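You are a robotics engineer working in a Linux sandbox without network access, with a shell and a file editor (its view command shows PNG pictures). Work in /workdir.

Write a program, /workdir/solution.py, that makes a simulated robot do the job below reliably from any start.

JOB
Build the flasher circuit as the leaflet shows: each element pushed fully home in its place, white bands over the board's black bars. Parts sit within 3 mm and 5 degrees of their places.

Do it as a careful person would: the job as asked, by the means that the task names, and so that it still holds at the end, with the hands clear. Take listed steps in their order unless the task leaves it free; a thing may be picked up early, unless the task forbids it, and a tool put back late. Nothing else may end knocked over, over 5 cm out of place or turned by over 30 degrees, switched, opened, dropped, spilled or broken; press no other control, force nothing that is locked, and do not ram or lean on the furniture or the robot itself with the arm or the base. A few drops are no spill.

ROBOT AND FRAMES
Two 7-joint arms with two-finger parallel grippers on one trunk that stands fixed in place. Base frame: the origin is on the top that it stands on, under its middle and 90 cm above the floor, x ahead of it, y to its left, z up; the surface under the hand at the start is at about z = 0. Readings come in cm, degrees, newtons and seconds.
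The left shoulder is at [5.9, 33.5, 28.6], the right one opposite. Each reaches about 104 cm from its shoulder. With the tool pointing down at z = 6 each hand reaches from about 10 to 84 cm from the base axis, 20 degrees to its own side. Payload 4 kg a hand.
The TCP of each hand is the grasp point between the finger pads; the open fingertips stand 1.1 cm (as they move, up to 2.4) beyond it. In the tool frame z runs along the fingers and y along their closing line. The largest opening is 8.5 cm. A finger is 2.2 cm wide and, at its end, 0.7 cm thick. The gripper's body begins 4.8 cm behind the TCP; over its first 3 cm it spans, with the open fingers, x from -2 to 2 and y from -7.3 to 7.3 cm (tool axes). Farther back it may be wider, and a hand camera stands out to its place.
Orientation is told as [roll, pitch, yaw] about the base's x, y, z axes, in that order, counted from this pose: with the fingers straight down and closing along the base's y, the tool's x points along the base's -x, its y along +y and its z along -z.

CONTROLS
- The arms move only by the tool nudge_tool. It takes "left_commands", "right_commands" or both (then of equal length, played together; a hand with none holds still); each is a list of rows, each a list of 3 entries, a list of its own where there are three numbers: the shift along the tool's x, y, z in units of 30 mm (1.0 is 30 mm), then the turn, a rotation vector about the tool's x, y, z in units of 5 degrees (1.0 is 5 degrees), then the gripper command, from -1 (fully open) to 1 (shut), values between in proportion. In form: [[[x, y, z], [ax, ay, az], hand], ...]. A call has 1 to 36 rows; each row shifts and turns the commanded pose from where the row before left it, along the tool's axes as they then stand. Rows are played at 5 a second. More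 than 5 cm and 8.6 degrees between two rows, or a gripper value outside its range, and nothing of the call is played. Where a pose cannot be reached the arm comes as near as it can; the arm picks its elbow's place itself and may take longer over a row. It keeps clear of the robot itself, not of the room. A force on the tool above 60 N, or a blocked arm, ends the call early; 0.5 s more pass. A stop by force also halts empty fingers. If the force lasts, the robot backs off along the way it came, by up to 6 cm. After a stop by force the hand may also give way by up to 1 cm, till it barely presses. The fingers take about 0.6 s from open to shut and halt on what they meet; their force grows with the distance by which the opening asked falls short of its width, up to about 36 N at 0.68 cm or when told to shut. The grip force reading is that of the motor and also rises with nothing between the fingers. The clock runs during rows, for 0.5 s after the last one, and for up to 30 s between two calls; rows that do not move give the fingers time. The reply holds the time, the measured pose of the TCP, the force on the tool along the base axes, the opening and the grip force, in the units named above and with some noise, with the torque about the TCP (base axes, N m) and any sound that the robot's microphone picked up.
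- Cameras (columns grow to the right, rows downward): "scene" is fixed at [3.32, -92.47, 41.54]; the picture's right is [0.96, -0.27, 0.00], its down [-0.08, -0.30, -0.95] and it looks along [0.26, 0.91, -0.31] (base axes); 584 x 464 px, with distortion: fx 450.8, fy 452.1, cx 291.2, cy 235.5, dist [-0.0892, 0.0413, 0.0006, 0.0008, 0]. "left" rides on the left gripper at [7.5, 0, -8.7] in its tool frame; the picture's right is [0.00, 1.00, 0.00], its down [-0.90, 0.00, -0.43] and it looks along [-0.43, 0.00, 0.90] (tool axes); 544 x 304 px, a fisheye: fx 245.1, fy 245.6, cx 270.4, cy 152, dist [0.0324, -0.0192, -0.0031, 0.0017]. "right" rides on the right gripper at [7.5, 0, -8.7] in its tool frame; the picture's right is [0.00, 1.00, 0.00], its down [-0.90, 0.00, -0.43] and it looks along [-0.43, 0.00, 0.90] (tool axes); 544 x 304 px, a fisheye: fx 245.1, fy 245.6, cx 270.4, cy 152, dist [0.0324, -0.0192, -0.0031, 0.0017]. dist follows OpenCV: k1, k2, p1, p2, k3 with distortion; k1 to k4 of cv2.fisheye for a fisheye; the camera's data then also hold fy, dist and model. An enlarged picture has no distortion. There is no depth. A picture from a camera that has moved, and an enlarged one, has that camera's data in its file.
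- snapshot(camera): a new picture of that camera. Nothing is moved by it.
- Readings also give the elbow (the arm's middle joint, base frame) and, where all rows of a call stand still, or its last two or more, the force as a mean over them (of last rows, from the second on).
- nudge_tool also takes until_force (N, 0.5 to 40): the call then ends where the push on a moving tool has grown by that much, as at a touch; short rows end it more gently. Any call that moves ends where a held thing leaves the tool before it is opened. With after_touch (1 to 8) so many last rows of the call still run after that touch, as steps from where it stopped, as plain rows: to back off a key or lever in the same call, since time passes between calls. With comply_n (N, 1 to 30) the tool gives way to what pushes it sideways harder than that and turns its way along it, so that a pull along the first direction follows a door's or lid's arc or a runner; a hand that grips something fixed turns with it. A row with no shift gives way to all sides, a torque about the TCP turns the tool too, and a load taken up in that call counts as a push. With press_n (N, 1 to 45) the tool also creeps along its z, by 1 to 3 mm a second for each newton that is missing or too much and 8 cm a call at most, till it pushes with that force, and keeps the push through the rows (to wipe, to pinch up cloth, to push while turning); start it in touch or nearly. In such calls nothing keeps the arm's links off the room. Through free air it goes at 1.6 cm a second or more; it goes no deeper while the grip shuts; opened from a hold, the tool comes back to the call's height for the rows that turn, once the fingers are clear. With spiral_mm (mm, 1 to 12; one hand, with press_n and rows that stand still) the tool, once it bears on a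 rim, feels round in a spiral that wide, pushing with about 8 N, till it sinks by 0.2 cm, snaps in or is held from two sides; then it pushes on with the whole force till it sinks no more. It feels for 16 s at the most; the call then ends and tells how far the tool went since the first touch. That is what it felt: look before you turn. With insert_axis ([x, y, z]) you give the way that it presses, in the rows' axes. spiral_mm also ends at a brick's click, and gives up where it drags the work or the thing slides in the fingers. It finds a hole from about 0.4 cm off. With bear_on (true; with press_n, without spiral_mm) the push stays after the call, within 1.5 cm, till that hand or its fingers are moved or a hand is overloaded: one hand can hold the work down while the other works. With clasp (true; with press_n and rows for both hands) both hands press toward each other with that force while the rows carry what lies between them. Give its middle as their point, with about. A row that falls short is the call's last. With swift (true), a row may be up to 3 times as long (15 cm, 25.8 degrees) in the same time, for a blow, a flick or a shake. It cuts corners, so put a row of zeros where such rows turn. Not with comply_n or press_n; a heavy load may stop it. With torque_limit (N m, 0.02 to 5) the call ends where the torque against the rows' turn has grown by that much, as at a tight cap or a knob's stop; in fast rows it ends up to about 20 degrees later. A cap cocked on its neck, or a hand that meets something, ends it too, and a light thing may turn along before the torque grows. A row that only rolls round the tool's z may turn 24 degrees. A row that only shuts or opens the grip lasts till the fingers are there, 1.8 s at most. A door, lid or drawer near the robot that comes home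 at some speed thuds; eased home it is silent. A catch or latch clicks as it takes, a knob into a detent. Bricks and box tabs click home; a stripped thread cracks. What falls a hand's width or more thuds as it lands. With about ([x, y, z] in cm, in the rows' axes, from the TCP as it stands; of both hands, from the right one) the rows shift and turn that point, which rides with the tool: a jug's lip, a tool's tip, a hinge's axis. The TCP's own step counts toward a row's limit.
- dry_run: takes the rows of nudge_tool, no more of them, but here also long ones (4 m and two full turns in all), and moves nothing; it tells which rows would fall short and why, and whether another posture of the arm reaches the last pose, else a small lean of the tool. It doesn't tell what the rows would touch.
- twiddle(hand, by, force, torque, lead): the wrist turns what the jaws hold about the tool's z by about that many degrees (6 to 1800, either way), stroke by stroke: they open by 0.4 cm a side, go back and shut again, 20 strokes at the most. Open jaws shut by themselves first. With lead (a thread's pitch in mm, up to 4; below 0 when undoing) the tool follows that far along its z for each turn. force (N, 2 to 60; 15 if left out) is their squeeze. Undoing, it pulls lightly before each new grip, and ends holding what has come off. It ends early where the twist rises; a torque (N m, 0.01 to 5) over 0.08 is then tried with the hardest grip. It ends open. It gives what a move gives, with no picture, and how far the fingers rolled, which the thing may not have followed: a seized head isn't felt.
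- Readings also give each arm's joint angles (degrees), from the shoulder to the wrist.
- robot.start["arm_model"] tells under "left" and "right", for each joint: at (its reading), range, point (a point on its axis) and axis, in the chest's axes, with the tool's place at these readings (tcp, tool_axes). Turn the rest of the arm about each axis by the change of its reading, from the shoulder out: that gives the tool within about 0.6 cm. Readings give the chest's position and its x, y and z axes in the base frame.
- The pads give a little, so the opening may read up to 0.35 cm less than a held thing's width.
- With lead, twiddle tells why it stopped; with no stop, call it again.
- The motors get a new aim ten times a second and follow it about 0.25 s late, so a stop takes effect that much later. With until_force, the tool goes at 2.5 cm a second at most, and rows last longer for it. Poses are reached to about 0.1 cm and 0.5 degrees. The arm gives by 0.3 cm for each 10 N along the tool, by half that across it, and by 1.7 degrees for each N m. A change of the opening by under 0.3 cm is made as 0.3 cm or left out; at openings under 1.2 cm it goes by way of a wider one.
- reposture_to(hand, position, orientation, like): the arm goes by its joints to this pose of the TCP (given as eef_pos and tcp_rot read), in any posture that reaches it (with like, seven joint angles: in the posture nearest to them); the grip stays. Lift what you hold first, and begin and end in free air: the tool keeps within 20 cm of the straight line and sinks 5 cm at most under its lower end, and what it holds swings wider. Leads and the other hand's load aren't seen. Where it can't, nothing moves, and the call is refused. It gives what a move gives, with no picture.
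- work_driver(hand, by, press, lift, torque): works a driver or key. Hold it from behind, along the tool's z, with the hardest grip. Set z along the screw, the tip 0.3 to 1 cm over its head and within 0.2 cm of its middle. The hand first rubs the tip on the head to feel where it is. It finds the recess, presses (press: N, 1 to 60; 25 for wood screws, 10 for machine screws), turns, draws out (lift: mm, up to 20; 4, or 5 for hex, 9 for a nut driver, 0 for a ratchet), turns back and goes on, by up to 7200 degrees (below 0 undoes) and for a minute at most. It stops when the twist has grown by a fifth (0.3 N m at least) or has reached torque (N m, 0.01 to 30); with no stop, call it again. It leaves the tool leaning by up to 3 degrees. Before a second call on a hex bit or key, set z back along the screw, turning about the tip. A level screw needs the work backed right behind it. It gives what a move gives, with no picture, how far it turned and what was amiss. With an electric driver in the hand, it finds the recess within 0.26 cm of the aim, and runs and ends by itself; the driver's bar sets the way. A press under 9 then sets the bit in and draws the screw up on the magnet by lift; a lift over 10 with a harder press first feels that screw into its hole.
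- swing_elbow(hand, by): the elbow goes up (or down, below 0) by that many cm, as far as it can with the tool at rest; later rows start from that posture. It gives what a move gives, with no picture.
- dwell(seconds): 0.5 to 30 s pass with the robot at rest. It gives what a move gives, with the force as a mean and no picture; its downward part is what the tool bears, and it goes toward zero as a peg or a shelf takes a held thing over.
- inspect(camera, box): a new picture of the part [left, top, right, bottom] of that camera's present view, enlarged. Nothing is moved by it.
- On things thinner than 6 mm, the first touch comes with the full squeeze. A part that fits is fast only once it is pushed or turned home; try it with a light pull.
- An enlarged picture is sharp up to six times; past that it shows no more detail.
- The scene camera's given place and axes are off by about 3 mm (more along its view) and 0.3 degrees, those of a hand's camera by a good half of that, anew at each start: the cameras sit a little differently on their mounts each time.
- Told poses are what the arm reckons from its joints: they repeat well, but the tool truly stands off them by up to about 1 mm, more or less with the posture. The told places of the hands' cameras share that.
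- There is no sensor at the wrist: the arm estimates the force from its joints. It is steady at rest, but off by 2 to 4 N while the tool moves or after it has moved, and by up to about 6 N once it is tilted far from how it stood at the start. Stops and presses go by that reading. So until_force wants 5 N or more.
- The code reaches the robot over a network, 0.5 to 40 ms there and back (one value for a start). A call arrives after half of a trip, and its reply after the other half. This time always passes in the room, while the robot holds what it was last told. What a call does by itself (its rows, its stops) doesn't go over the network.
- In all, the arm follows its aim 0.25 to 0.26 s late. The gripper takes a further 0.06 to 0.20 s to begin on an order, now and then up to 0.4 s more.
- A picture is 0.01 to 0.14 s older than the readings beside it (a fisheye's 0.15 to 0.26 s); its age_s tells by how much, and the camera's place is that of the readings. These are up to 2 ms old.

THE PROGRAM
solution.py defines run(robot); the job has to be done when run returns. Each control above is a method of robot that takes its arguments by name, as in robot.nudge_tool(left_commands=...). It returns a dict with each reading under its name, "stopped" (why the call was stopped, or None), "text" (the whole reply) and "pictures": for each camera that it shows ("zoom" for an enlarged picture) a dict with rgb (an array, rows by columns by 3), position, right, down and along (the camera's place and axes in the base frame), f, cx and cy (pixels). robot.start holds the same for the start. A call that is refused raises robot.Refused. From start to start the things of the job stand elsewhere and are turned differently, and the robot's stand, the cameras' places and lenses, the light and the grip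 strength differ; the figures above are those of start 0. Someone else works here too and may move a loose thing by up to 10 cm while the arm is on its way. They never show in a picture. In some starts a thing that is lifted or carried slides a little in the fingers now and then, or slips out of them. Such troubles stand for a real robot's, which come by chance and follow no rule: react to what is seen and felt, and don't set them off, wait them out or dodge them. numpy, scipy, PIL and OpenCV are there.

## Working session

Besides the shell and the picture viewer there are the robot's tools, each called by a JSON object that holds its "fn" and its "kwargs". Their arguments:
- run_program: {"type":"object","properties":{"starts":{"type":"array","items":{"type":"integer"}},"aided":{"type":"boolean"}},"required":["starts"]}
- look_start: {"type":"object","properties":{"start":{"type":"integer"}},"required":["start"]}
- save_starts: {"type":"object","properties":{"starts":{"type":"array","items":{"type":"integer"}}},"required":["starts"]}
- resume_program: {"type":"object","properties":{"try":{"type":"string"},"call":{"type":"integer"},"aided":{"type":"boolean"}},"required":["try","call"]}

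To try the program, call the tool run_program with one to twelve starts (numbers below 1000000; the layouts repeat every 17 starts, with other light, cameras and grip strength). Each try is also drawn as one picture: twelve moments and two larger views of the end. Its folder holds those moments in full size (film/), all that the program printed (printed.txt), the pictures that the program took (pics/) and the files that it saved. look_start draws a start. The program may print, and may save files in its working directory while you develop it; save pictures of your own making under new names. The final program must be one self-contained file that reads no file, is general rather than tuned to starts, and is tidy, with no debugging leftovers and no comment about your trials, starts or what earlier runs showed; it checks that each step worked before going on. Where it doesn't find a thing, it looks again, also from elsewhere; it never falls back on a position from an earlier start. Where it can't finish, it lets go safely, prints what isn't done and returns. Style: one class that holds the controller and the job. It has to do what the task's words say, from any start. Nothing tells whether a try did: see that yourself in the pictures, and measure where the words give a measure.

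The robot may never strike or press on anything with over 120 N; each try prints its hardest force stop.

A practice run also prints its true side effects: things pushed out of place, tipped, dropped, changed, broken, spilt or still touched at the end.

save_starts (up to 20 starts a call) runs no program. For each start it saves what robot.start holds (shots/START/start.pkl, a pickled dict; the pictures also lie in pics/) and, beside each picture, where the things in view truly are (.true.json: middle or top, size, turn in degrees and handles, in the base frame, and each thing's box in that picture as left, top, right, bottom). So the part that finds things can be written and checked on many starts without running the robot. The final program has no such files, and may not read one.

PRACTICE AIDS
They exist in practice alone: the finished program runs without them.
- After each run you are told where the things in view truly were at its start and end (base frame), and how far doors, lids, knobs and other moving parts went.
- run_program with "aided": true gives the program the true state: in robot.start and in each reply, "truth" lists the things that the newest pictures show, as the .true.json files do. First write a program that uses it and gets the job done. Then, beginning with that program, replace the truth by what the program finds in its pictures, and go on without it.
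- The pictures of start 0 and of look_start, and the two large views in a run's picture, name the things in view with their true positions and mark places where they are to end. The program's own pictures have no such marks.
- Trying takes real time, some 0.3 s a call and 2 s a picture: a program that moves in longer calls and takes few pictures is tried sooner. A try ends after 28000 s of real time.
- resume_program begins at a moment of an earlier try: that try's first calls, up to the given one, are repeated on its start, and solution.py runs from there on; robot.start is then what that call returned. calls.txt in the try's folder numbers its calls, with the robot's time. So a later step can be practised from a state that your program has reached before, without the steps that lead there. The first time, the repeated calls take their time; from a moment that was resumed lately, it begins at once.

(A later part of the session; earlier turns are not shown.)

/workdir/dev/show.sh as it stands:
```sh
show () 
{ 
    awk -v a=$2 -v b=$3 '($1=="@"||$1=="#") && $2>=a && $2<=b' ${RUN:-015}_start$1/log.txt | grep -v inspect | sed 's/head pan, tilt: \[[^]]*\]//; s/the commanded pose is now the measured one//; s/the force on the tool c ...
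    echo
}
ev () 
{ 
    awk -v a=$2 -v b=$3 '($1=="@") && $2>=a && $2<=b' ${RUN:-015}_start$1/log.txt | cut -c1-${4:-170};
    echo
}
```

```bash
cd /workdir/runs; export RUN=019; . ../dev/show.sh; show 72 574 612 260; show 72 838 868 260
```

```text
@ 575 t985 gauge True 2 m 0.54 top 0.69 turn 1.00 moved [-0.05 -0.04 -0.  ] [-0.   0.   0.1] err [ 0.06 -0.04 -0.04] tilt 45/45
  # 576 nud l 4  t986.8 [32.03, 3.75, 16.82] [44.7, 0.1, 179.9] F [-0.4, 4.6, 3.3] gap 3.28 [ 18  21   3 137 -82  44  58] 
  # 577 nud l 7 {'until_force': 8.0} t988.7 [32.04, 1.65, 14.66] [44.7, 0.1, 179.9] F [0.2, 4.7, 3.6] gap 3.28 [ 21  25   1 137 -91  42  64] 
  # 578 nud l 1  t989.8 [32.07, 1.71, 14.71] [44.7, 0.1, 180.0] F [1.1, 3.5, 3.5] gap 1.67 [ 20  25   1 137 -91  42  64] 
  # 579 nud r 1  t990.8 [32.01, -1.17, 14.29] [-0.2, -45.2, 90.1] F [2.9, -0.4, 3.8] gap 5.17 [ 11  27 -13 137 -94  36 -22] 
  # 580 nud r 5  t992.3 [32.04, -6.91, 19.99] [-0.4, -45.2, 90.1] F [2.1, 0.0, 2.7] gap 5.17 [  2  15  -8 136 -70  46 -41] 
  # 581 nud r 18  t996.4 [43.92, -43.44, 42.14] [0.1, 0.0, 179.8] F [2.4, -0.7, 0.6] gap 5.17 [-14  11   1  73   0  96  16] 
@ 581 t996 hand_over True
  # 582 nud l 28  t1002.6 [32.5, -11.79, 11.92] [-0.1, -0.3, -0.4] F [-1.4, -0.3, 0.4] gap 1.67 [ 57  39  -3  87   3  54 119] 
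@ 583 t1003 gauge True 1 m 0.53 top 0.39 turn 1.00 moved [-0.11 -0.02  0.07] [ 0.  -0.1  0. ] err [-0.07 -0.02  0.33] tilt 0/1
@ 583 t1003 socket [ 0.21 -0.06 -0.  ]
  # 584 nud l 2  t1003.8 [30.6, -11.81, 10.3] [-0.1, -0.1, -0.2] F [-1.8, -0.7, 1.1] gap 1.67 [ 60  39  -2  90   2  51 118] 
  # 585 nud l 6 {'until_force': 8.0} t1005.5 [30.61, -11.79, 8.0] [-0.1, -0.1, -0.2] F [-0.9, 0.3, 0.7] gap 1.67 [ 60  42  -3  91   2  48 117] 
  # 586 nud l 8 {'until_force': 8.0} t1007.3 [30.64, -11.89, 7.53] [-0.1, -0.2, -0.2] F [-1.2, 0.4, 2.2] gap 1.67 [ 60  42  -3  91   3  47 117] stopped in row 6 (left hand): the force on the tool changed by as much as was asked; the commanded pose now lies on 
  # 587 nud l 8 {'press_n': 18.0} t1009.4 [30.66, -11.89, 7.52] [-0.3, -0.1, -0.2] F [-3.0, 2.4, 17.6] gap 1.67 [ 59  42  -3  91   3  47 117] 
  # 588 nud l 8 {'press_n': 12, 'spiral_mm': 4} t1014.0 [30.11, -11.71, 6.6] [-1.5, -2.3, 0.1] F [-0.5, -1.8, 1.9] gap 1.67 [ 61  41  -2  95   4  42 114] the left tool went since the first touch: [-0.55, 0.2, -0.92] | stopped in row 8 (left hand): it sank and 
@ 588 t1014 feel_in False spiral h 0.81
  # 589 nud l 4  t1015.3 [30.18, -11.76, 11.31] [-1.5, -2.3, 0.1] F [-1.2, -0.1, -0.7] gap 1.67 [ 60  37  -3  92   4  48 114] 
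  # 590 nud l 3  t1016.5 [33.41, -9.77, 12.01] [0.2, 0.1, -0.1] F [-1.9, -0.5, -0.4] gap 1.67 [ 54  38  -5  89   4  53 120] 
  # 591 nud r 16  t1020.2 [33.56, -23.49, 22.69] [0.3, -53.1, 89.4] F [1.8, -2.0, 3.9] gap 5.17 [-22  20  10 128 -48  75 -27] 
  # 593 nud r 16  t1024.0 [43.91, -43.44, 42.13] [-0.1, -0.2, 179.9] F [3.1, -1.6, 0.5] gap 5.17 [-15  11   1  73   0  96  16] 
@ 594 t1024 gauge True 2 m 0.48 top 0.30 turn 1.00 moved [ 0.02 -0.01  0.05] [ 0.  -0.1 -0. ] err [-0.09 -0.07  0.27] tilt 0/1
@ 594 t1024 socket [ 0.17 -0.05 -0.  ]
  # 595 nud l 2  t1025.2 [30.59, -11.8, 10.29] [0.2, 0.1, 0.0] F [0.1, 0.4, 1.2] gap 1.67 [ 59  40  -4  89   3  51 117] 
  # 596 nud l 6 {'until_force': 8.0} t1026.9 [30.62, -11.8, 8.03] [0.1, 0.1, -0.1] F [-1.3, -0.5, 0.2] gap 1.67 [ 59  42  -4  90   3  48 116] 
  # 597 nud l 8 {'until_force': 8.0} t1028.7 [30.64, -11.8, 7.52] [0.1, 0.1, -0.1] F [-1.7, -0.5, 1.4] gap 1.67 [ 59  42  -4  91   4  47 116] stopped in row 6 (left hand): the force on the tool changed by as much as was asked; the commanded pose now lies on th
  # 598 nud l 8 {'press_n': 18.0} t1030.8 [30.66, -11.86, 7.51] [0.1, 0.2, -0.1] F [-2.7, 2.6, 17.1] gap 1.67 [ 58  42  -4  91   4  47 116] 
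  # 599 nud l 8 {'press_n': 12, 'spiral_mm': 4} t1035.5 [30.12, -11.65, 6.63] [-1.9, -2.2, 0.1] F [0.2, -1.6, 2.0] gap 1.67 [ 60  41  -3  95   5  41 114] the left tool went since the first touch: [-0.55, 0.21, -0.89] | stopped in row 8 (left hand): it sank and
@ 599 t1036 feel_in False spiral h 0.78
  # 600 nud l 4  t1036.8 [30.1, -11.59, 11.39] [-2.0, -2.2, 0.1] F [-1.3, -0.5, -1.4] gap 1.67 [ 59  37  -5  93   5  48 114] 
  # 601 nud l 6  t1038.5 [33.44, -13.77, 12.08] [-0.2, 0.3, -0.3] F [-1.5, 1.7, -0.1] gap 1.67 [ 56  42  -5  81   3  57 118] 
  # 602 nud r 16  t1042.3 [33.41, -27.45, 22.87] [0.7, -53.1, 89.2] F [1.4, -2.0, 4.6] gap 5.17 [-25  22  13 124 -44  80 -25] 
  # 604 nud r 16  t1046.1 [43.89, -43.39, 42.18] [-0.2, -0.4, 179.8] F [1.6, -0.3, 0.8] gap 5.17 [-14  11   1  73   0  96  16] 
@ 605 t1046 gauge True 2 m 0.52 top 0.24 turn 1.00 moved [0.   0.01 0.23] [-0.  -0.4  0. ] err [-0.08  0.02  0.01] tilt 0/1
@ 605 t1046 socket [ 0.08  0.03 -0.  ]
  # 606 nud l 2  t1047.2 [30.49, -11.71, 10.54] [-0.2, 0.5, -0.3] F [-1.4, -0.8, 1.8] gap 1.67 [ 57  39  -6  90   4  51 116] 
  # 607 nud l 6 {'until_force': 8.0} t1049.0 [30.52, -11.72, 8.25] [-0.2, 0.5, -0.3] F [-1.4, -0.4, 0.7] gap 1.67 [ 57  41  -6  91   4  48 116] 
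  # 608 nud l 8 {'until_force': 8.0} t1051.0 [30.54, -11.73, 7.5] [-0.2, 0.5, -0.4] F [-1.7, 0.4, 0.6] gap 1.67 [ 57  42  -6  91   4  47 116] stopped in row 8 (left hand): the force on the tool changed by as much as was asked; the commanded pose now lies on th
  # 609 nud l 8 {'press_n': 18.0} t1053.2 [30.56, -11.78, 7.5] [-0.2, 0.6, -0.4] F [-2.9, 5.1, 18.8] gap 1.67 [ 57  42  -6  91   5  47 116] 
  # 610 nud l 8 {'press_n': 12, 'spiral_mm': 4} t1058.1 [30.06, -11.51, 6.64] [-2.5, -1.6, -0.3] F [0.1, -0.8, 2.1] gap 1.67 [ 58  41  -6  96   6  40 114] the left tool went since the first touch: [-0.5, 0.26, -0.88] | stopped in row 8 (left hand): it sank and
@ 610 t1058 feel_in False spiral h 0.57
  # 611 nud l 4  t1059.5 [30.08, -11.5, 11.59] [-2.6, -1.6, -0.2] F [-1.0, 0.0, -1.0] gap 1.67 [ 57  36  -7  94   6  47 114] 
@ 611 t1060 plug_in False False
  # 612 nud l 15  t1063.0 [35.87, 26.55, 15.95] [0.0, -0.1, 90.0] F [-0.5, -1.9, -0.4] gap 1.67 [ 29  12  20 125  -6  44  85] 

  # 838 nud r 1  t1444.4 [31.92, -1.54, 14.38] [-47.4, -0.2, 179.7] F [2.3, -2.5, 3.7] gap 1.72 [ 28  28  13 138 -94  51  70] 
  # 839 nud l 1  t1445.3 [32.05, 1.18, 14.26] [0.1, 44.9, 90.3] F [-0.3, 4.0, 2.3] gap 5.17 [ 17  27  -5 137 -93  39 156] 
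  # 840 nud l 5  t1446.8 [31.99, 6.87, 19.9] [0.0, 44.9, 90.3] F [0.1, 2.1, 1.9] gap 5.17 [  9  15  -1 136 -70  47 139] 
  # 841 nud l 18  t1450.9 [44.02, 30.49, 42.03] [-0.2, 0.1, -180.0] F [-1.7, -1.5, -0.7] gap 5.17 [18  9 18 76 -3 95 -1] 
@ 841 t1451 hand_over True
  # 842 nud r 27  t1456.9 [34.4, 6.78, 11.93] [-0.3, -0.2, -0.1] F [2.1, -0.1, 2.1] gap 1.67 [ 57  36   4  94  -2  51 128] 
@ 843 t1457 gauge True 1 m 0.81 top 0.27 turn 1.00 moved [-0.07  0.04  0.26] [-0.1 -0.5 -0. ] err [-0.26  0.    0.19] tilt 0/1
@ 843 t1457 socket [-0.14  0.11 -0.  ]
  # 844 nud r 2  t1457.9 [32.1, 6.75, 10.48] [0.0, -0.7, -0.2] F [3.1, -0.3, 2.7] gap 1.67 [ 59  35   4  98  -2  47 125] 
  # 845 nud r 6 {'until_force': 8.0} t1459.6 [32.14, 6.78, 8.18] [0.0, -0.7, -0.2] F [3.3, -0.1, 1.8] gap 1.67 [ 60  38   4  99  -3  43 126] 
  # 846 nud r 2  t1460.5 [32.15, 6.78, 8.21] [0.0, -0.7, -0.2] F [3.3, -0.1, 1.7] gap 1.67 [ 60  38   4  99  -3  43 126] 
  # 847 nud r 2  t1461.5 [32.24, 6.82, 8.24] [-0.2, -0.2, -0.2] F [2.3, 0.0, 0.9] gap 1.67 [ 59  38   4  98  -3  44 126] 
  # 848 nud r 8 {'until_force': 8.0} t1463.4 [32.24, 6.86, 7.6] [-0.2, -0.3, -0.1] F [3.4, 0.6, 0.6] gap 1.67 [ 59  38   4  98  -3  43 126] stopped in row 7 (right hand): the force on the tool changed by as much as was asked; the commanded pose now lies on the
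  # 849 nud r 8 {'press_n': 18.0} t1465.5 [32.27, 6.89, 7.59] [-0.3, 0.0, -0.1] F [0.4, -3.8, 18.6] gap 1.67 [ 59  39   4  98  -3  44 126] 
  # 850 nud r 8 {'press_n': 12, 'spiral_mm': 4} t1471.1 [31.74, 6.65, 6.77] [1.3, -3.3, -0.5] F [5.2, -0.3, 2.5] gap 1.67 [ 61  38   4 103  -1  37 123] the right tool went since the first touch: [-0.54, -0.22, -0.84] | stopped in row 8 (right hand): it sank an
@ 850 t1471 feel_in False spiral h 0.73
  # 851 nud r 4  t1472.4 [31.73, 6.65, 11.54] [1.4, -3.4, -0.4] F [2.3, -0.2, 0.7] gap 1.67 [ 61  33   4 101   0  44 122] 
  # 852 nud r 4  t1473.8 [35.32, 8.65, 12.24] [0.3, -0.7, 0.1] F [2.6, -0.3, 1.0] gap 1.67 [ 56  37   2  90  -1  52 126] 
  # 853 rep l 0  t1477.1 [46.74, 23.05, 29.49] [-9.2, -25.5, -126.8] F [-2.0, 0.8, 0.8] gap 5.17 [  6  32   7  72 -18 100 -50] 
  # 854 rep l 0  t1480.3 [47.8, 18.32, 20.54] [-55.7, -23.0, -60.4] F [-1.8, 2.9, 0.6] gap 5.17 [  -6   54   -4   68  -34  105 -100] 
  # 855 nud l 3  t1481.4 [47.78, 18.3, 20.53] [-55.6, -23.0, -60.4] F [-1.8, 2.9, 0.6] gap 5.17 [  -6   54   -4   68  -34  105 -100] 
  # 857 nud l 19  t1485.7 [44.06, 30.53, 41.99] [0.1, -0.1, -179.8] F [-1.7, -0.9, -1.5] gap 5.17 [-12  10 -20  75   3  95  -7] 
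@ 858 t1486 gauge True 2 m 0.70 top 0.17 turn 1.00 moved [-0.15  0.04  0.17] [ 0.   0.6 -0. ] err [-0.07  0.04 -0.06] tilt 1/2
@ 858 t1486 socket [-0.28  0.05 -0.  ]
  # 859 nud r 2  t1486.9 [31.94, 6.69, 10.71] [0.0, -0.1, 0.1] F [3.3, -1.4, 1.5] gap 1.67 [ 59  35   3  98  -2  47 126] 
  # 860 nud r 6 {'until_force': 8.0} t1488.6 [31.93, 6.71, 8.35] [0.0, -0.1, 0.1] F [2.8, -1.2, 1.6] gap 1.67 [ 59  37   3  99  -2  44 125] 
  # 861 nud r 2  t1489.5 [31.94, 6.71, 8.47] [0.0, -0.1, -0.4] F [2.4, -0.2, 1.5] gap 1.67 [ 59  37   3  99  -2  44 125] 
  # 862 nud r 2  t1490.4 [31.85, 6.77, 8.42] [0.1, 0.2, 0.0] F [3.0, -0.2, 1.3] gap 1.67 [ 58  37   2  99  -2  44 126] 
  # 863 nud r 8 {'until_force': 8.0} t1492.6 [31.86, 6.7, 7.17] [0.0, 0.2, 0.0] F [2.7, -3.2, 8.2] gap 1.67 [ 58  39   2  99  -2  42 125] 
  # 864 nud r 8 {'press_n': 18.0} t1494.7 [31.86, 6.71, 6.66] [-0.1, 0.2, 0.0] F [0.6, -4.6, 17.4] gap 1.67 [ 58  39   2  99  -2  42 125] 
@ 864 t1495 feel_in True  h 0.45
  # 865 nud r 8 {'press_n': 33.0} t1496.8 [31.9, 6.72, 6.19] [0.0, 0.5, 0.0] F [-2.1, -9.4, 32.8] gap 1.67 [ 58  40   2  99  -2  41 126] heard: snap
  # 866 nud r 1  t1498.6 [31.91, 6.72, 6.19] [0.0, 0.6, 0.0] F [2.7, -0.9, 2.9] gap 2.29 [ 57  40   1  99  -2  41 125] 
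  # 867 nud r 2  t1499.5 [31.85, 6.7, 8.38] [-0.1, 0.1, 0.0] F [2.8, -1.1, 1.0] gap 2.29 [ 58  38   2  99  -1  44 124] 
  # 868 nud r 1  t1500.7 [31.83, 6.71, 8.38] [-0.1, 0.1, 0.0] F [2.8, -1.1, 0.9] gap 5.96 [ 58  38   2  99  -1  44 124] 
```

```bash
cd /workdir/dev; cat p2_board.py p3_colour.py
```

```text
    # ---- pictures ----

    def picture(self, hand, target=None, radius=4.0, box=None):
        """An enlarged picture from a hand's camera, of a box of its view or of a ball about a point."""
        lens = self.robot.start["pictures"][hand]
        rows, columns = lens["rgb"].shape[:2]
        if box is None:
            x, y, z = carry(inverse(self.camera_of(self.tool(hand))), target[None])[0]
            middle = np.array([lens["cx"], lens["cy"]]) + lens["f"] * np.arctan2(np.hypot(x, y), z) * unit(np.array([x, y]))
            half = np.clip(lens["f"] * np.arctan(radius / np.sqrt(x * x + y * y + z * z)), 45, 140)
            middle = np.clip(middle, half, (columns - half, rows - half))
            box = [*(middle - half), *(middle + half)]
        shot = self.robot.inspect(camera=hand, box=[int(round(edge)) for edge in box])["pictures"]["zoom"]
        axes = Rotation.from_matrix(np.column_stack([shot["right"], shot["down"], shot["along"]])).as_matrix()
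        middles, radii = self.spheres(OTHER[hand], self.joints(OTHER[hand]))
        count = 12 if self.held[OTHER[hand]] is not None else len(radii)
        view = Record(hand=hand, rgb=shot["rgb"], told=pose_of(axes, shot["position"]), told_f=shot["f"],
                      middle=np.array([shot["cx"], shot["cy"]]), tool=self.tool(hand), gap=self.gap(hand),
                      holding=self.held[hand] is not None, others=(middles[0, :count], radii[:count]), maps={})
        self.rectify(view)
        return view

    def rectify(self, view, mount=None):
        """Corrects a view by what is known of how its camera really sits."""
        mount = self.mount[view.hand] if mount is None else mount
        view.pose, view.f = view.told @ twist(mount[:6]), view.told_f * (1 + mount[6])
        view.eye = view.pose[:3, 3]

    @staticmethod
    def camera_of(tool):
        lean = turn(y=-CAMERA_LEAN) @ turn(z=np.pi / 2)
        return tool @ shift(*CAMERA_AT) @ lean

    @staticmethod
    def tool_for(eye, target, heading, row=0.25):
        """The tool pose that puts the camera at eye and the target a little above the middle of its picture."""
        sight = unit(np.asarray(target, float) - eye)
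        across = unit(np.cross(sight, [np.cos(heading), np.sin(heading), 0.0]))
        frame = pose_of(np.column_stack([np.cross(across, sight), across, sight]), eye)
        return frame @ turn(y=CAMERA_LEAN - row) @ shift(*-CAMERA_AT)

    @staticmethod
    def project(view, points):
        local = (points - view.eye) @ view.pose[:3, :3]
        return view.middle + view.f * local[..., :2] / np.maximum(local[..., 2:], 0.1)

    @staticmethod
    def ground(view, pixels, height):
        """Where the rays through pixels meet a level plane."""
        rays = np.concatenate([(pixels - view.middle) / view.f, np.ones(pixels.shape[:-1] + (1,))], -1)
        rays = rays @ view.pose[:3, :3].T
        return view.eye + rays * (height - view.eye[2]) / np.minimum(rays[..., 2:], -1e-3)

    def blot(self, view, image, corners):
        """Paints out what a convex thing covers in a picture."""
        if ((corners - view.eye) @ view.pose[:3, 2]).min() > 0.5:
            outline = np.clip(self.project(view, corners), -4000, 4000).round().astype(np.int32)
            cv2.fillConvexPoly(image, cv2.convexHull(outline), 0)

    def free_of_robot(self, view):
        """The part of a picture that shows neither the other arm nor, unless they hold something, the fingers."""
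        if "free" not in view.maps:
            free = np.pad(np.ones(np.subtract(view.rgb.shape[:2], 4), np.uint8), 2)
            for pose, half in [] if view.holding else self.hand_boxes(view.gap)[:-3]:
                self.blot(view, free, carry(view.tool @ pose, corners_of(half + 0.04)))
            for middle, radius in zip(*view.others):
                self.blot(view, free, middle + 1.1 * radius * unit(corners_of(np.ones(3))))
            for pose, half in self.robot_boxes():
                for height in np.arange(2 - half[2], min(half[2], 40 - half[2]), 4.0):
                    self.blot(view, free, carry(pose @ shift(z=height), corners_of(np.r_[half[:2], 2.0])))
            view.maps["free"] = free
        return view.maps["free"]

    def in_sight(self, view, points, border=3):
        """Whether points lie in a picture and are not behind the robot."""
        pixels = self.project(view, points)
        inside = ((pixels > border) & (pixels < np.array(view.rgb.shape[1::-1]) - 1 - border)).all(-1)
        return inside & (sample(self.free_of_robot(view), pixels) > 0)

    @staticmethod
    def grey(view):
        if "grey" not in view.maps:
            view.maps["grey"] = cv2.GaussianBlur(view.rgb.astype(np.float32).mean(2), (0, 0), 0.7)
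        return view.maps["grey"]

    # ---- the board ----

    def sockets(self, place):
        return carry(place.frame, np.pad(PINS[place.kind], ((0, 0), (0, 1))))

    def marks(self):
        """The round black marks that are not covered by an element, in the board's frame."""
        empty = [self.sockets(place) for place in self.places if place.part is None]
        return np.vstack(empty + [np.pad(JUNCTIONS, ((0, 0), (0, 1)))])

    def spot_board(self, view):
        """The board's pose from the pattern of its sockets, anywhere in a picture; None if it isn't there."""
        grey = np.log(self.grey(view) + 5)
        size = SOCKET_RADIUS * view.f / (view.eye[2] - BOARD[2])
        spots = cv2.GaussianBlur(grey, (0, 0), 1.4 * size) - cv2.GaussianBlur(grey, (0, 0), 0.6 * size)
        rows, columns = np.nonzero((spots == cv2.dilate(spots, np.ones((7, 7)))) & (spots > 0.2))
        strongest = np.argsort(-spots[rows, columns])[:300]
        found = self.ground(view, np.stack([columns, rows], 1)[strongest].astype(float), BOARD[2])
        found, marks = found[:, 0] + 1j * found[:, 1], self.marks() @ (1, 1j, 0)
        first, second = np.nonzero(np.abs(np.abs(found[:, None] - found) - 1.9) < 0.2)
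        best, board = min(14, len(marks) * 0.55), None
        for a, b in zip(*np.nonzero(np.triu(np.abs(np.abs(marks[:, None] - marks) - 1.9) < 0.01))):
            for i, j in zip(first, second):
                spin = (found[j] - found[i]) / (marks[b] - marks[a])
                spin /= abs(spin)
                offset = found[i] - spin * marks[a]
                for tolerance in (0.7, 0.35):
                    apart = np.abs((spin * marks + offset)[:, None] - found)
                    close = apart.min(1) < tolerance
                    if close.sum() <= best:
                        break
                    model, seen = marks[close], found[apart.argmin(1)[close]]
                    spin = np.vdot(model - model.mean(), seen - seen.mean())
                    spin /= abs(spin)
                    offset = seen.mean() - spin * model.mean()
                else:
                    best, board = close.sum(), shift(offset.real, offset.imag, BOARD[2]) @ turn(z=np.angle(spin))
        return board

    def centre_marks(self, view, board, marks, search=0.55):
        """Those marks that show whole near where they are expected, and the pixels of their middles."""
        grey, covers = self.grey(view), self.bodies()
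        if self.held[view.hand] is not None:
            covers.append((view.tool @ self.held[view.hand].in_hand, HALF[self.held[view.hand].kind]))
        angles = np.linspace(0, 2 * np.pi, 24, endpoint=False)
        rays, radii = np.stack([np.cos(angles), np.sin(angles), 0 * angles], 1), np.linspace(0.05, 0.42, 38)
        grid = np.mgrid[-search:search:15j, -search:search:15j, 0:1].reshape(3, -1).T
        points = carry(board, marks)
        shown = self.in_sight(view, points, 8) & ~hidden_by(covers, view.eye, points)
        kept, pixels = [], []
        for mark, point in zip(marks[shown], points[shown]):
            inner, outer = (np.log(5 + sample(grey, self.project(view, point + grid[:, None] + radius * rays)))
                            for radius in (0.12, 0.42))
            point = point + grid[(np.quantile(outer, 0.3, axis=1) - inner.mean(1)).argmax()]
            for _ in range(3):
                profiles = sample(grey, self.project(view, point + rays[:, None] * radii[:, None]))
                dark, light = np.median(profiles[:, :4]), np.median(profiles[:, -12:])
                lit = np.clip((profiles - dark) / max(light - dark, 1.0) * 3 - 1, 0, 1)
                rim = radii[-1] - np.maximum.accumulate(lit, 1).sum(1) * 0.01
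                good = np.abs(rim - SOCKET_RADIUS) < 0.12
                for tolerance in (0.05, 0.025):
                    basis = np.c_[rays[:, :2], np.ones(len(rays))]
                    circle = np.linalg.lstsq(basis[good], rim[good], rcond=None)[0]
                    good = np.abs(basis @ circle - rim) < tolerance
                point = point + (circle[0], circle[1], 0)
            if good.sum() >= 15 and abs(circle[2] - SOCKET_RADIUS) < 0.05 and light > 1.8 * dark:
                kept.append(mark)
                pixels.append(self.project(view, point))
        return np.reshape(kept, (-1, 3)), np.reshape(pixels, (-1, 2))

    def calibrate(self, views):
        """Finds the board and how both cameras really sit, from views of its sockets."""
        seen = [(view, *self.centre_marks(view, self.board, self.marks(), 0.7)) for view in views]
        seen = [entry for entry in seen if len(entry[1]) >= 8]
        mount_spread = np.array([0.2, 0.2, 0.3, 0.004, 0.004, 0.004, 0.003])
        arm_spread = np.array([0.04, 0.04, 0.04, 0.0007, 0.0007, 0.0007])

        def unpack(values):
            board = self.board @ shift(values[0], values[1]) @ turn(z=values[2] / 20)
            return board, dict(zip(HANDS, values[3:17].reshape(2, 7) * mount_spread))

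        def misfit(values):
            board, mounts = unpack(values)
            errors = [values[3:]]
            for (view, marks, pixels), slack in zip(seen, values[17:].reshape(-1, 6)):
                self.rectify(view, mounts[view.hand] + np.r_[slack * arm_spread, 0])
                error = (self.project(view, carry(board, marks)) - pixels).ravel() / 0.3
                errors.append(error / (1 + error ** 2 / 4) ** 0.25)
            return np.concatenate(errors)

        self.board, self.mount = unpack(least_squares(misfit, np.zeros(17 + 6 * len(seen)), max_nfev=30).x)
        for view in views:
            self.rectify(view)
            view.maps.clear()

    def look(self, hand, eye, target, boxes=None, radius=5.0, headings=None):
        """Pictures of a target from a camera place, with the hand turned whichever way is easiest."""
        eye, options = np.asarray(eye, float), []
        for heading in np.arange(8) * np.pi / 4 if headings is None else headings:
            goal = self.tool_for(eye, target, heading)
            postures = self.postures(hand, goal, count=10)
            if len(postures):
                options.append((self.strain(hand, postures[:1])[0], goal, postures))
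        for _, goal, postures in sorted(options, key=lambda option: option[0])[:2]:
            if self.travel(hand, goal, postures=postures):
                if boxes is None:
                    return [self.picture(hand, np.asarray(target, float), radius)]
                return [self.picture(hand, box=box) for box in boxes]
        return []

    def find_board(self, hand):
        """Looks for the board from above, further and further afield."""
        for x, y in ((33, 0), (33, 15), (33, -15), (22, 0), (44, 0), (33, 30), (33, -30)):
            for view in self.look(hand, (x, y, 46), (x, y, 0), radius=20, headings=(0, np.pi)):
                board = self.spot_board(view)
                if board is not None:
                    self.board = board
                    return view
        return None

    def follow_board(self, hand):
        """Looks whether the board has been moved, and if so moves what is known of it and of its elements."""
        before = self.board
        view = self.find_board(hand)
        after, self.board = self.board, before
        if view is not None:
            old, new = (len(self.centre_marks(view, board, self.marks(), 0.3)[0]) for board in (before, after))
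            if new >= old + 4 and angle_of(inverse(before) @ after) < 1:
                self.board = after
                for part in self.parts:
                    part.pose = after @ inverse(before) @ part.pose if part.seated else part.pose

    # ---- colours ----

    @staticmethod
    def tone_of(rgb):
        red, green, blue = np.moveaxis(np.log(np.asarray(rgb, np.float32) + 4), -1, 0)
        return np.stack([red - green, blue - green, (red + green + blue) / 3], -1)

    def balance(self, views):
        """Learns each camera's white from the board, and the table's colour from the strip in front of it."""
        paper = carry(self.board, np.mgrid[-9:9:19j, -14:14:29j, 0:1].reshape(3, -1).T)
        strip = carry(self.board, np.mgrid[-22:-12:11j, -20:20:41j, 0:1].reshape(3, -1).T - UP * BOARD[2])
        whites, tables = {hand: [] for hand in HANDS}, []
        for view in views:
            seen = [points[self.in_sight(view, points)] for points in (paper, strip)]
            tones = [np.median(self.tone_of(sample(view.rgb, self.project(view, points))), 0)
                     for points in seen if len(points) > 60]
            if len(seen[0]) > 60:
                whites[view.hand].append(tones[0] * (1, 1, 0))
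                tables += [tone - tones[0] for tone in tones[1:]]
        for hand in HANDS:
            self.white[hand] = np.median(whites[hand] or whites[OTHER[hand]], 0).astype(np.float32)
        if tables:
            self.colours["table"] = tuple(np.median(tables, 0))

    def over_board(self, view, pixels):
        """Whether the board's top lies behind each pixel."""
        points = carry(inverse(self.board), self.ground(view, pixels, BOARD[2]))
        return (np.abs(points[..., :2]) < BOARD[:2] / 2).all(-1)

    def lit(self, view):
        """How bright white would be in each part of a picture, and how warm the board looks in it."""
        if "lit" not in view.maps:
            tones = self.tone_of(cv2.resize(view.rgb, (68, 68), interpolation=cv2.INTER_AREA)) - self.white[view.hand]
            on_board = self.over_board(view, (np.mgrid[0:68, 0:68].T + 0.5) * view.rgb.shape[0] / 68)
            guess, weight = np.zeros((2, 68, 68), np.float32)
            for colour, where in ((self.colours["table"], ~on_board), (COLOURS["wood"], ~on_board), (0 * UP, on_board)):
                match = where & (length(tones[..., :2] - colour[:2]) < 0.08)
                guess[match], weight[match] = tones[match, 2] - colour[2], 1.0
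            usual = np.quantile(guess[weight > 0], 0.6) if weight.sum() > 50 else 5.1
            weight *= np.abs(guess - usual) < 0.4
            blur = np.clip(4.0 * view.f / view.eye[2] * 68 / view.rgb.shape[0], 4, 20)
            paper = tones[on_board & (weight > 0)] @ (1, -1, 0)
            view.maps["lit"] = ((cv2.GaussianBlur(guess * weight, (0, 0), blur) + 0.02 * usual)
                                / (cv2.GaussianBlur(weight, (0, 0), blur) + 0.02),
                                np.quantile(paper, 0.4) if len(paper) > 150 else 0.0)
        return view.maps["lit"]

    def cut_out(self, view, low, high, scale):
        """A part of a picture, scaled, as a view of its own that holds tones in place of colours."""
        size = np.maximum(((high - low) * scale).astype(int), 2)
        pixels = np.mgrid[0:size[0], 0:size[1]].T / scale + low
        soft = cv2.GaussianBlur(view.rgb.astype(np.float32), (0, 0), max(0.6, 0.5 / scale))
        tones, (brightness, warmth) = self.tone_of(sample(soft, pixels)) - self.white[view.hand], self.lit(view)
        tones[..., 2] -= sample(brightness, (pixels + 0.5) * 68 / view.rgb.shape[0] - 0.5)
        return Record(pose=view.pose, eye=view.eye, f=view.f * scale, middle=(view.middle - low) * scale,
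                      tones=tones, free=sample(self.free_of_robot(view), pixels) * np.float32(1),
                      on_board=self.over_board(view, pixels),
                      warmth=cv2.GaussianBlur(tones[..., 0] - tones[..., 1], (0, 0), 0.9) - warmth)

    def unlikeness(self, patch):
        """How unlike each pixel is to each of the known colours, allowing for shade and for glare.

        Over the board, its paper takes the table's place: a link is a little warmer, the switch a little cooler.
        """
        def spaced(tone):
            strength = length(tone[..., :2])[..., None] + 1e-6
            return np.concatenate([tone[..., :2] * np.arcsinh(strength / 0.3) / strength * 8, tone[..., 2:] * 4], -1)

        def logs(colour):
            return np.array([colour[0], 0, colour[1]]) + colour[2] - (colour[0] + colour[1]) / 3

        shade, glare = (grid.reshape(-1, 1) for grid in np.meshgrid((0.12, 0.25, 0.5, 1.0, 1.4), (0, 0.03, 0.09, 0.25)))
        light = shade * np.exp(2.2 * logs(np.multiply(self.colours["table"], (1, 1, 0))) * (shade < 0.3) * 0.6)
        flat, result = spaced(patch.tones).reshape(-1, 3).astype(np.float32), []
        for name, colour in self.colours.items():
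            rarity = 1.1 * np.log(shade) ** 2 + 14 * glare + 6 * (shade < 0.2) * (name in ("table", "wood"))
            looks = self.tone_of(200 * (light * np.exp(2.2 * logs(colour)) + glare) ** (1 / 2.2) - 4) - UP * np.log(200)
            looks = spaced(looks).astype(np.float32)
            result.append((looks @ flat.T * -2 + (length(looks)[:, None] ** 2 + rarity).astype(np.float32)).min(0))
        result = (np.stack(result, -1) + length(flat)[:, None] ** 2).reshape(patch.warmth.shape + (-1,))
        tinge = np.maximum(patch.warmth + 0.08 * np.minimum(patch.tones[..., 2], 0.15) - 0.026, -0.028 - patch.warmth)
        paper = result[..., [NAMES.index("link"), NAMES.index("switch")]].min(-1) + 70 * np.maximum(tinge, -0.024)
        result[patch.on_board, NAMES.index("table")] = paper[patch.on_board]
        return result

    def labelled(self, view):
        """A whole picture at half size with the name of the likeliest colour at each pixel."""
        if "labelled" not in view.maps:
            small = self.cut_out(view, np.zeros(2), np.array(view.rgb.shape[1::-1]), 0.5)
            small.labels = np.where(small.free > 0, self.unlikeness(small).argmin(-1), 255).astype(np.uint8)
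            view.maps["labelled"] = small
        return view.maps["labelled"]
```

```bash
cd /workdir/dev; cat p4_fit.py; cat ed.py
```

```text
    # ---- fitting boxes to pictures ----

    def patches(self, views, kind, centre, covers, detail=20.0, most=4):
        """Cut-outs of the views that show a point best, each with a map of how well its colours suit a kind."""
        radius, ranked, found = length(HALF[kind]) + 2.0, [], []
        probes = centre + corners_of(HALF[kind] if kind in SLABS else np.full(3, 0.7))
        for view in views:
            shown = (self.in_sight(view, probes) & ~hidden_by(covers, view.eye, probes)).mean()
            if shown > 0.2:
                ranked.append([shown ** 2 / length(view.eye - centre), view])
        while ranked and len(found) < most:
            view = ranked.pop(int(np.argmax([entry[0] for entry in ranked])))[1]
            for entry in ranked:
                entry[0] *= min(1.0, 0.3 + 2 * length(unit(entry[1].eye - centre) - unit(view.eye - centre)))
            density = view.f / max((centre - view.eye) @ view.pose[:3, 2], 5.0)
            low, high = (np.clip(self.project(view, centre) + side * radius * density, 0, view.rgb.shape[0])
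                         for side in (-1, 1))
            patch = self.cut_out(view, low, high, min(1.0, detail / density))
            density = min(density, detail)
            unlike = self.unlikeness(patch)
            own = NAMES.index("wood" if kind in SLABS else kind)
            likeness = 0.5 + 0.5 * np.tanh((np.delete(unlike, own, -1).min(-1) - unlike[..., own]) / 1.5)
            patch.image = np.dstack([patch.tones * (1.5, 1.5, 1), likeness]).astype(np.float32)
            brush = np.ones((int(0.12 * density) * 2 + 3,) * 2, np.uint8)
            patch.lines = np.tanh(cv2.morphologyEx(patch.image[..., 2].copy(), cv2.MORPH_TOPHAT, brush) / 0.3)
            for pose, half in covers:
                inner, eye = carry(inverse(pose), np.array([centre, view.eye]))
                face = np.argmax(np.abs(inner) - half)
                if eye[face] * np.sign(inner[face]) < half[face]:
                    self.blot(patch, patch.free, carry(pose, corners_of(half)))
            patch.free[[0, -1]] = patch.free[:, [0, -1]] = 0
            patch.grain = max(0.04, 1.3 / density)
            found.append(patch)
        return found

    def agreement(self, patches, kind, poses, reach=0.0):
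        """How well the edges of a box in each pose lie on the edges and colours that the patches show."""
        half, along = HALF[kind], np.repeat(np.arange(3), 3)
        first, second = (along + 1) % 3, (along + 2) % 3
        signs = np.zeros((9, 3))
        signs[range(9), first], signs[range(9), second] = np.tile([[1, 1, -1], [1, -1, 1]], 3)
        axes, core = np.eye(3)[along], half - BEVEL
        steps = axes[:, None] * (core[along, None] * np.linspace(-0.85, 0.85, 6))[..., None]
        widths = np.array([1.0, 0.35, 0.65, 0.65, 0.35, 1.0])
        total, weights = np.zeros((2, len(poses)))
        for patch in patches:
            eye = carry(inverse(poses), patch.eye[None])
            facing = np.abs(eye[:, 0]) > core
            faces = sum(facing[:, axis] * (signs[range(9), axis] > 0) * 1 for axis in (first, second))
            middles = signs * np.sign(eye) * core
            across = np.cross(axes, unit(middles - eye))
            weight = length(across) * half[along]
            across = unit(across) * np.sign((across * middles).sum(-1, keepdims=True))
            offsets = np.outer(np.maximum(reach * widths, patch.grain), (-1, 1)) + BEVEL * (faces == 1)[..., None, None]
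            points = (middles[:, :, None] + steps)[..., None, :] + offsets[..., None] * across[:, :, None, None]
            pixels = self.project(patch, carry(poses, points.reshape(len(poses), -1, 3)))
            seen = sample(patch.image, pixels).reshape(len(poses), 9, 6, 2, 4)
            shown = sample(patch.free, pixels).reshape(len(poses), 9, 6, 2).min(-1) * weight[..., None]
            change = seen[..., 0, :] - seen[..., 1, :]
            contrast = length(change[..., :3])
            contrast = contrast ** 2 / (contrast ** 2 + 0.02)
            outline = shown * (faces == 1)[..., None]
            total += (outline * (contrast + change[..., 3])).sum((1, 2)) / 2
            total += (shown * (faces == 2)[..., None] * (contrast - 0.25 + np.abs(change[..., 3]))).sum((1, 2)) / 3
            weights += outline.sum((1, 2))
            if kind == "transistor":
                total += outline.sum((1, 2)) * 0.45 * self.ring_seen(patch, poses, eye, reach)
        return total / (weights + 3 * half.sum() / 4)

    def ring_seen(self, patch, poses, eye, reach):
        """How much of a transistor's white ring shows on the broad face that each pose turns to the eye."""
        angles = np.linspace(0, 2 * np.pi, 16, endpoint=False)
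        radii = RING + np.linspace(-0.5, 0.5, 5)[:, None] * reach
        ring = np.stack([radii * np.cos(angles), radii * np.sin(angles), 0 * radii * angles], -1).reshape(-1, 3)
        points = carry(poses, ring + UP * np.sign(eye) * HALF["transistor"])
        seen = sample(patch.lines, self.project(patch, points)).reshape(len(poses), 5, -1).max(1).mean(1)
        return np.maximum(seen - 0.35, 0) / 0.65 * np.clip(3 * np.abs(unit(eye)[:, 0, 2]) - 1, 0, 1)

    def polish(self, patches, kind, pose, spread, frame=np.eye(4), rounds=10, count=90, trust=0.002):
        """The best pose near a given one, and its agreement; spread is the doubt along and about a frame's axes."""
        spread, pivot = np.asarray(spread, float), pose_of(frame[:3, :3], pose[:3, 3])
        mean, scatter, rest = np.zeros(6), np.eye(6), inverse(pivot) @ pose
        widest = min(0.45, 1.2 * max(spread[:3].max(), spread[3:].max() * HALF[kind].max()))
        for reach in np.geomspace(widest, 0.06, rounds):
            steps = mean + self.random.normal(size=(count, 6)) @ np.linalg.cholesky(scatter + 1e-6 * np.eye(6)).T
            merit = self.agreement(patches, kind, pivot @ twist(steps * spread) @ rest, reach)
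            best = steps[np.argsort(trust * (steps ** 2) @ (spread > 0) - merit)[:count // 7]]
            scatter = 0.3 * scatter + 0.7 * (best - mean).T @ (best - mean) / len(best)
            mean = best.mean(0)
        pose = pivot @ twist(mean * spread) @ rest
        return pose, self.agreement(patches, kind, pose[None], 0.15)[0]

    def pins_seen(self, patches, kind, pose, covers):
        """Above zero where pins show as this pose has them, below zero where they should show and don't."""
        depths = HALF[kind][2] + np.array([0.35, 0.6, 0.85, 1.1, 1.3])
        points = carry(pose, np.array([[x, y, -depth] for x, y in PINS[kind] for depth in depths]))
        total = 0.0
        for patch in patches:
            across = np.cross(pose[:3, 2], unit(points - patch.eye))
            offsets = np.array([-0.42, -0.12, 0, 0.12, 0.42])[:, None, None] * unit(across)
            pixels = self.project(patch, points + offsets)
            seen = sample(patch.image, pixels)[..., :3]
            ridge = (length(seen[1:4] - (seen[0] + seen[4]) / 2) - 0.6 * length(seen[0] - seen[4])).max(0).clip(0)
            shown = sample(patch.free, pixels).min(0)
            shown *= ~hidden_by(covers + [(pose, HALF[kind] + 0.1)], patch.eye, points)
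            total += (shown * length(across) ** 2 * (ridge ** 2 / (ridge ** 2 + 0.012) - 0.35)).mean()
        return total / len(patches)

    def print_seen(self, patches, kind, pose):
        """Above zero where the white band or a transistor's symbol shows as this pose has it, below where not."""
        if kind == "transistor":
            strokes = np.array(SYMBOL, float)
            bright = np.vstack([np.linspace(start, end, 6)[1:-1] for start, end in strokes])
            aside = np.repeat(unit(strokes[:, 1] - strokes[:, 0]) @ [[0, 1], [-1, 0]], 4, axis=0)
            spots = bright + np.array([-0.24, -0.06, 0, 0.06, 0.24])[:, None, None] * aside
        elif kind in BANDED:
            band = np.array(list(itertools.product(1.8 - BAND * np.array([0.35, 0.7]), (-0.6, -0.35, 0.35, 0.6))))
            spots = np.stack([band, -band])
        else:
            return 0.0
        points = carry(pose @ shift(z=HALF[kind][2]), np.pad(spots, ((0, 0), (0, 0), (0, 1))))
        total = weights = 0.0
        for patch in patches:
            pixels = self.project(patch, points)
            tones = sample(patch.tones, pixels)
            if kind == "transistor":
                lead = (tones[1:4, :, 2].max(0) - tones[[0, 4], :, 2].mean(0)) / 0.4
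            else:
                lead = (length(tones[1, :, :2]) - length(tones[0, :, :2])) / 0.35
            weight = sample(patch.free, pixels).min(0) * max(unit(patch.eye - points[0, 0]) @ pose[:3, 2] - 0.25, 0)
            total, weights = total + (weight * (np.tanh(lead) - 0.4)).mean(), weights + weight.mean()
        return total / (weights + 0.1)

    @staticmethod
    def twins(kind):
        """The turns that take an element's body into itself."""
        return pose_of(CUBE_TURNS[np.abs(np.abs(CUBE_TURNS) @ HALF[kind] - HALF[kind]).max(1) < 0.11])

    def orient(self, patches, part, pose, covers):
        """Of the poses that fill the same box, the one that pins and print speak for.

        The element keeps how sure its top and its turn are, and what was sure before counts for the given pose.
        """
        kind, half, twins = part.kind, HALF[part.kind], self.twins(part.kind)
        poses = pose @ twins
        prints = np.array([self.print_seen(patches, kind, option) for option in poses])
        merit = np.array([self.pins_seen(patches, kind, option, covers) for option in poses]) + 0.8 * prints
        merit += min(part.top_sure, 0.5) * (twins[:, 2, 2] > 0.5)
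        prints += min(part.turn_sure, 0.6) * (angle_of(twins) < 0.1)
        if part.in_hand is not None:
            merit -= np.abs(twins[:, 1, 2]) * (kind != "transistor")
        else:
            tips = carry(poses, np.c_[PINS[kind], np.full(len(PINS[kind]), -half[2] - PIN_LENGTH)])
            sockets = carry(self.board, np.vstack([self.sockets(place) for place in self.places]))
            astray = (length(tips[..., None, :2] - sockets[:, :2]).min(-1) > 0.5).any(1)
            holed = (poses[:, 2, 2] > 0.95) & ~(astray & (distance_to([self.board_box()], tips).min(1) < 0))
            sunk = np.where(holed, tips[..., 2].min(1), distance_to(self.room(), tips).min(1))
            afloat = distance_to(self.room(), pose[None, :3, 3])[0] > half[2] + 0.7
            merit += np.minimum(sunk + 0.4, 0) - (0.1 + 0.3 * afloat) * (poses[:, 2, 2] < -0.8)
        same_top = poses[:, :3, 2] @ poses[merit.argmax(), :3, 2] > 0.5
        best, rival = np.argsort(np.where(same_top, angle_of(twins) / 1e3 - prints, 9))[:2]
        part.top_sure = merit.max() - merit[~same_top].max()
        part.turn_sure = prints[best] - prints[rival] if kind in KEYED else 1.0
        return poses[best]

    def rests(self, kind, point):
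        """The level poses in which an element can rest near a point, but for its turn about the vertical."""
        half, supports = HALF[kind], [0.0]
        for pose, size in self.supports():
            if (np.abs(carry(inverse(pose), point[None])[0, :2]) < size[:2] + 1.5).all():
                supports.append(round(pose[2, 3] + size[2], 2))
        ways = [(turn(x=np.pi / 2), half[1]), (turn(), half[2])]
        ways += [(turn(), half[2] + PIN_LENGTH) if kind == "transistor" else (turn(y=np.pi / 2), half[0])]
        return [shift(point[0], point[1], support + height) @ way for support in set(supports) for way, height in ways]

    def levelled(self, kind, pose):
        """The level resting pose that is nearly this one, if there is one."""
        axis = np.abs(pose[2, :3]).argmax()
        upward = pose[:3, axis] * np.sign(pose[2, axis])
        heights = np.array([rest[2, 3] for rest in self.rests(kind, pose[:3, 3])
                            if abs(np.abs(rest[2, :3]) @ HALF[kind] - HALF[kind][axis]) < 0.11])
        height = heights[np.abs(heights - pose[2, 3]).argmin()]
        if upward[2] < np.cos(np.radians(11)) or abs(height - pose[2, 3]) > 0.5:
            return None
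        return aligned(pose_of(pose[:3, :3], np.r_[pose[:2, 3], height]), upward, UP)

    def fit(self, kind, views, point, known=None):
        """The element of a kind that the views show near a point; None if they show none."""
        covers = [box for box in self.obstacles(point, 25, known)[1:] if distance_to([box], point) > 0.3]
        patches = self.patches(views, kind, point, covers)
        if not patches:
            return None
        wide = 0.55 * HALF[kind][1]
        count = 5j if kind == "transistor" else 3j
        grid = np.mgrid[-wide:wide:count, -wide:wide:count, 0:1, 0:1, 0:1, 0:np.pi:np.pi / 12].reshape(6, -1).T
        rays, seeds = np.array([unit(point - patch.eye) for patch in patches]), []
        for rest in self.rests(kind, point):
            pivot = shift(*point + (rays / rays[:, 2:]).mean(0) * (rest[2, 3] + 0.5 - point[2]) - 0.5 * UP)
            poses = pivot @ twist(grid) @ pose_of(rest[:3, :3])
            merit = self.agreement(patches, kind, poses, 0.45)
            seeds.append((merit.max(), poses[merit.argmax()]))
        seeds = [pose for _, pose in sorted(seeds, key=lambda seed: -seed[0])[:2]]
        before = [] if known is None else [known.pose]
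        pose, merit = best_of(self.polish(patches, kind, seed, (0.3, 0.3, 0, 0, 0, 0.15), rounds=7, count=50)
                              for seed in seeds + (before if before and known.level else []))
        part = Record(kind=kind, in_hand=None, level=True, seated=False, merit=merit, top_sure=0.0, turn_sure=0.0)
        part.stereo = max(length(rays - rays[0])) > 0.2
        if part.stereo and 0.25 < merit < (1.2 if kind == "transistor" else 0.88):
            free, gain = self.fit_freely(patches, kind, [pose] + seeds + before)
            level = self.levelled(kind, free)
            if gain > merit + 0.05 and level is not None:
                pose, part.merit = best_of([(pose, merit), self.polish(patches, kind, level, (0.1, 0.1, 0, 0, 0, 0.05))])
            elif gain > merit + 0.05 and self.propped(kind, free, covers):
                pose, part.merit, part.level = free, gain, False
        part.pose = self.orient(patches, part, pose, covers)
        return part

    def fit_freely(self, patches, kind, seeds):
        """The best pose, tilted or not, near some seeds."""
        free, merit = self.polish(patches, kind, seeds[0], (0.2, 0.2, 0.3, 0.15, 0.15, 0.1), rounds=7, count=60)
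        if merit > (1.1 if kind == "transistor" else 0.8):
            return free, merit
        tilts = turn(*0.6 * np.array([[1, -1, 0, 0], [0, 0, 1, -1], [0, 0, 0, 0]]))
        starts = [pose_of(tilt[:3, :3] @ seed[:3, :3], seed[:3, 3]) for seed in seeds[1:3] for tilt in tilts]
        rough, _ = best_of(self.polish(patches, kind, start, (0.3, 0.3, 0.4, 0.25, 0.25, 0.2), rounds=5, count=50)
                           for start in starts + seeds[3:])
        return best_of([(free, merit), self.polish(patches, kind, rough, (0.15,) * 3 + (0.1,) * 3)])

    @staticmethod
    def propped(kind, pose, covers):
        """Whether something stands near enough to hold an element in a tilted pose, pins either way."""
        outside = np.mgrid[-1:1:5j, -1:1:5j, -1:1:5j].reshape(3, -1).T * HALF[kind]
        tips = [[x, y, side * (HALF[kind][2] + PIN_LENGTH)] for x, y in PINS[kind] for side in (-1, 1)]
        return distance_to(covers, carry(pose, np.vstack([outside, tips]))).min() < 0.4
def sub(path, old, new):
    s=open(path).read(); assert s.count(old)==1,(path,old[:60],s.count(old)); open(path,'w').write(s.replace(old,new))
def cut(path, start, end, new):
    s=open(path).read(); a=s.index(start); b=s.index(end,a) if end else len(s); open(path,'w').write(s[:a]+new+s[b:])
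```

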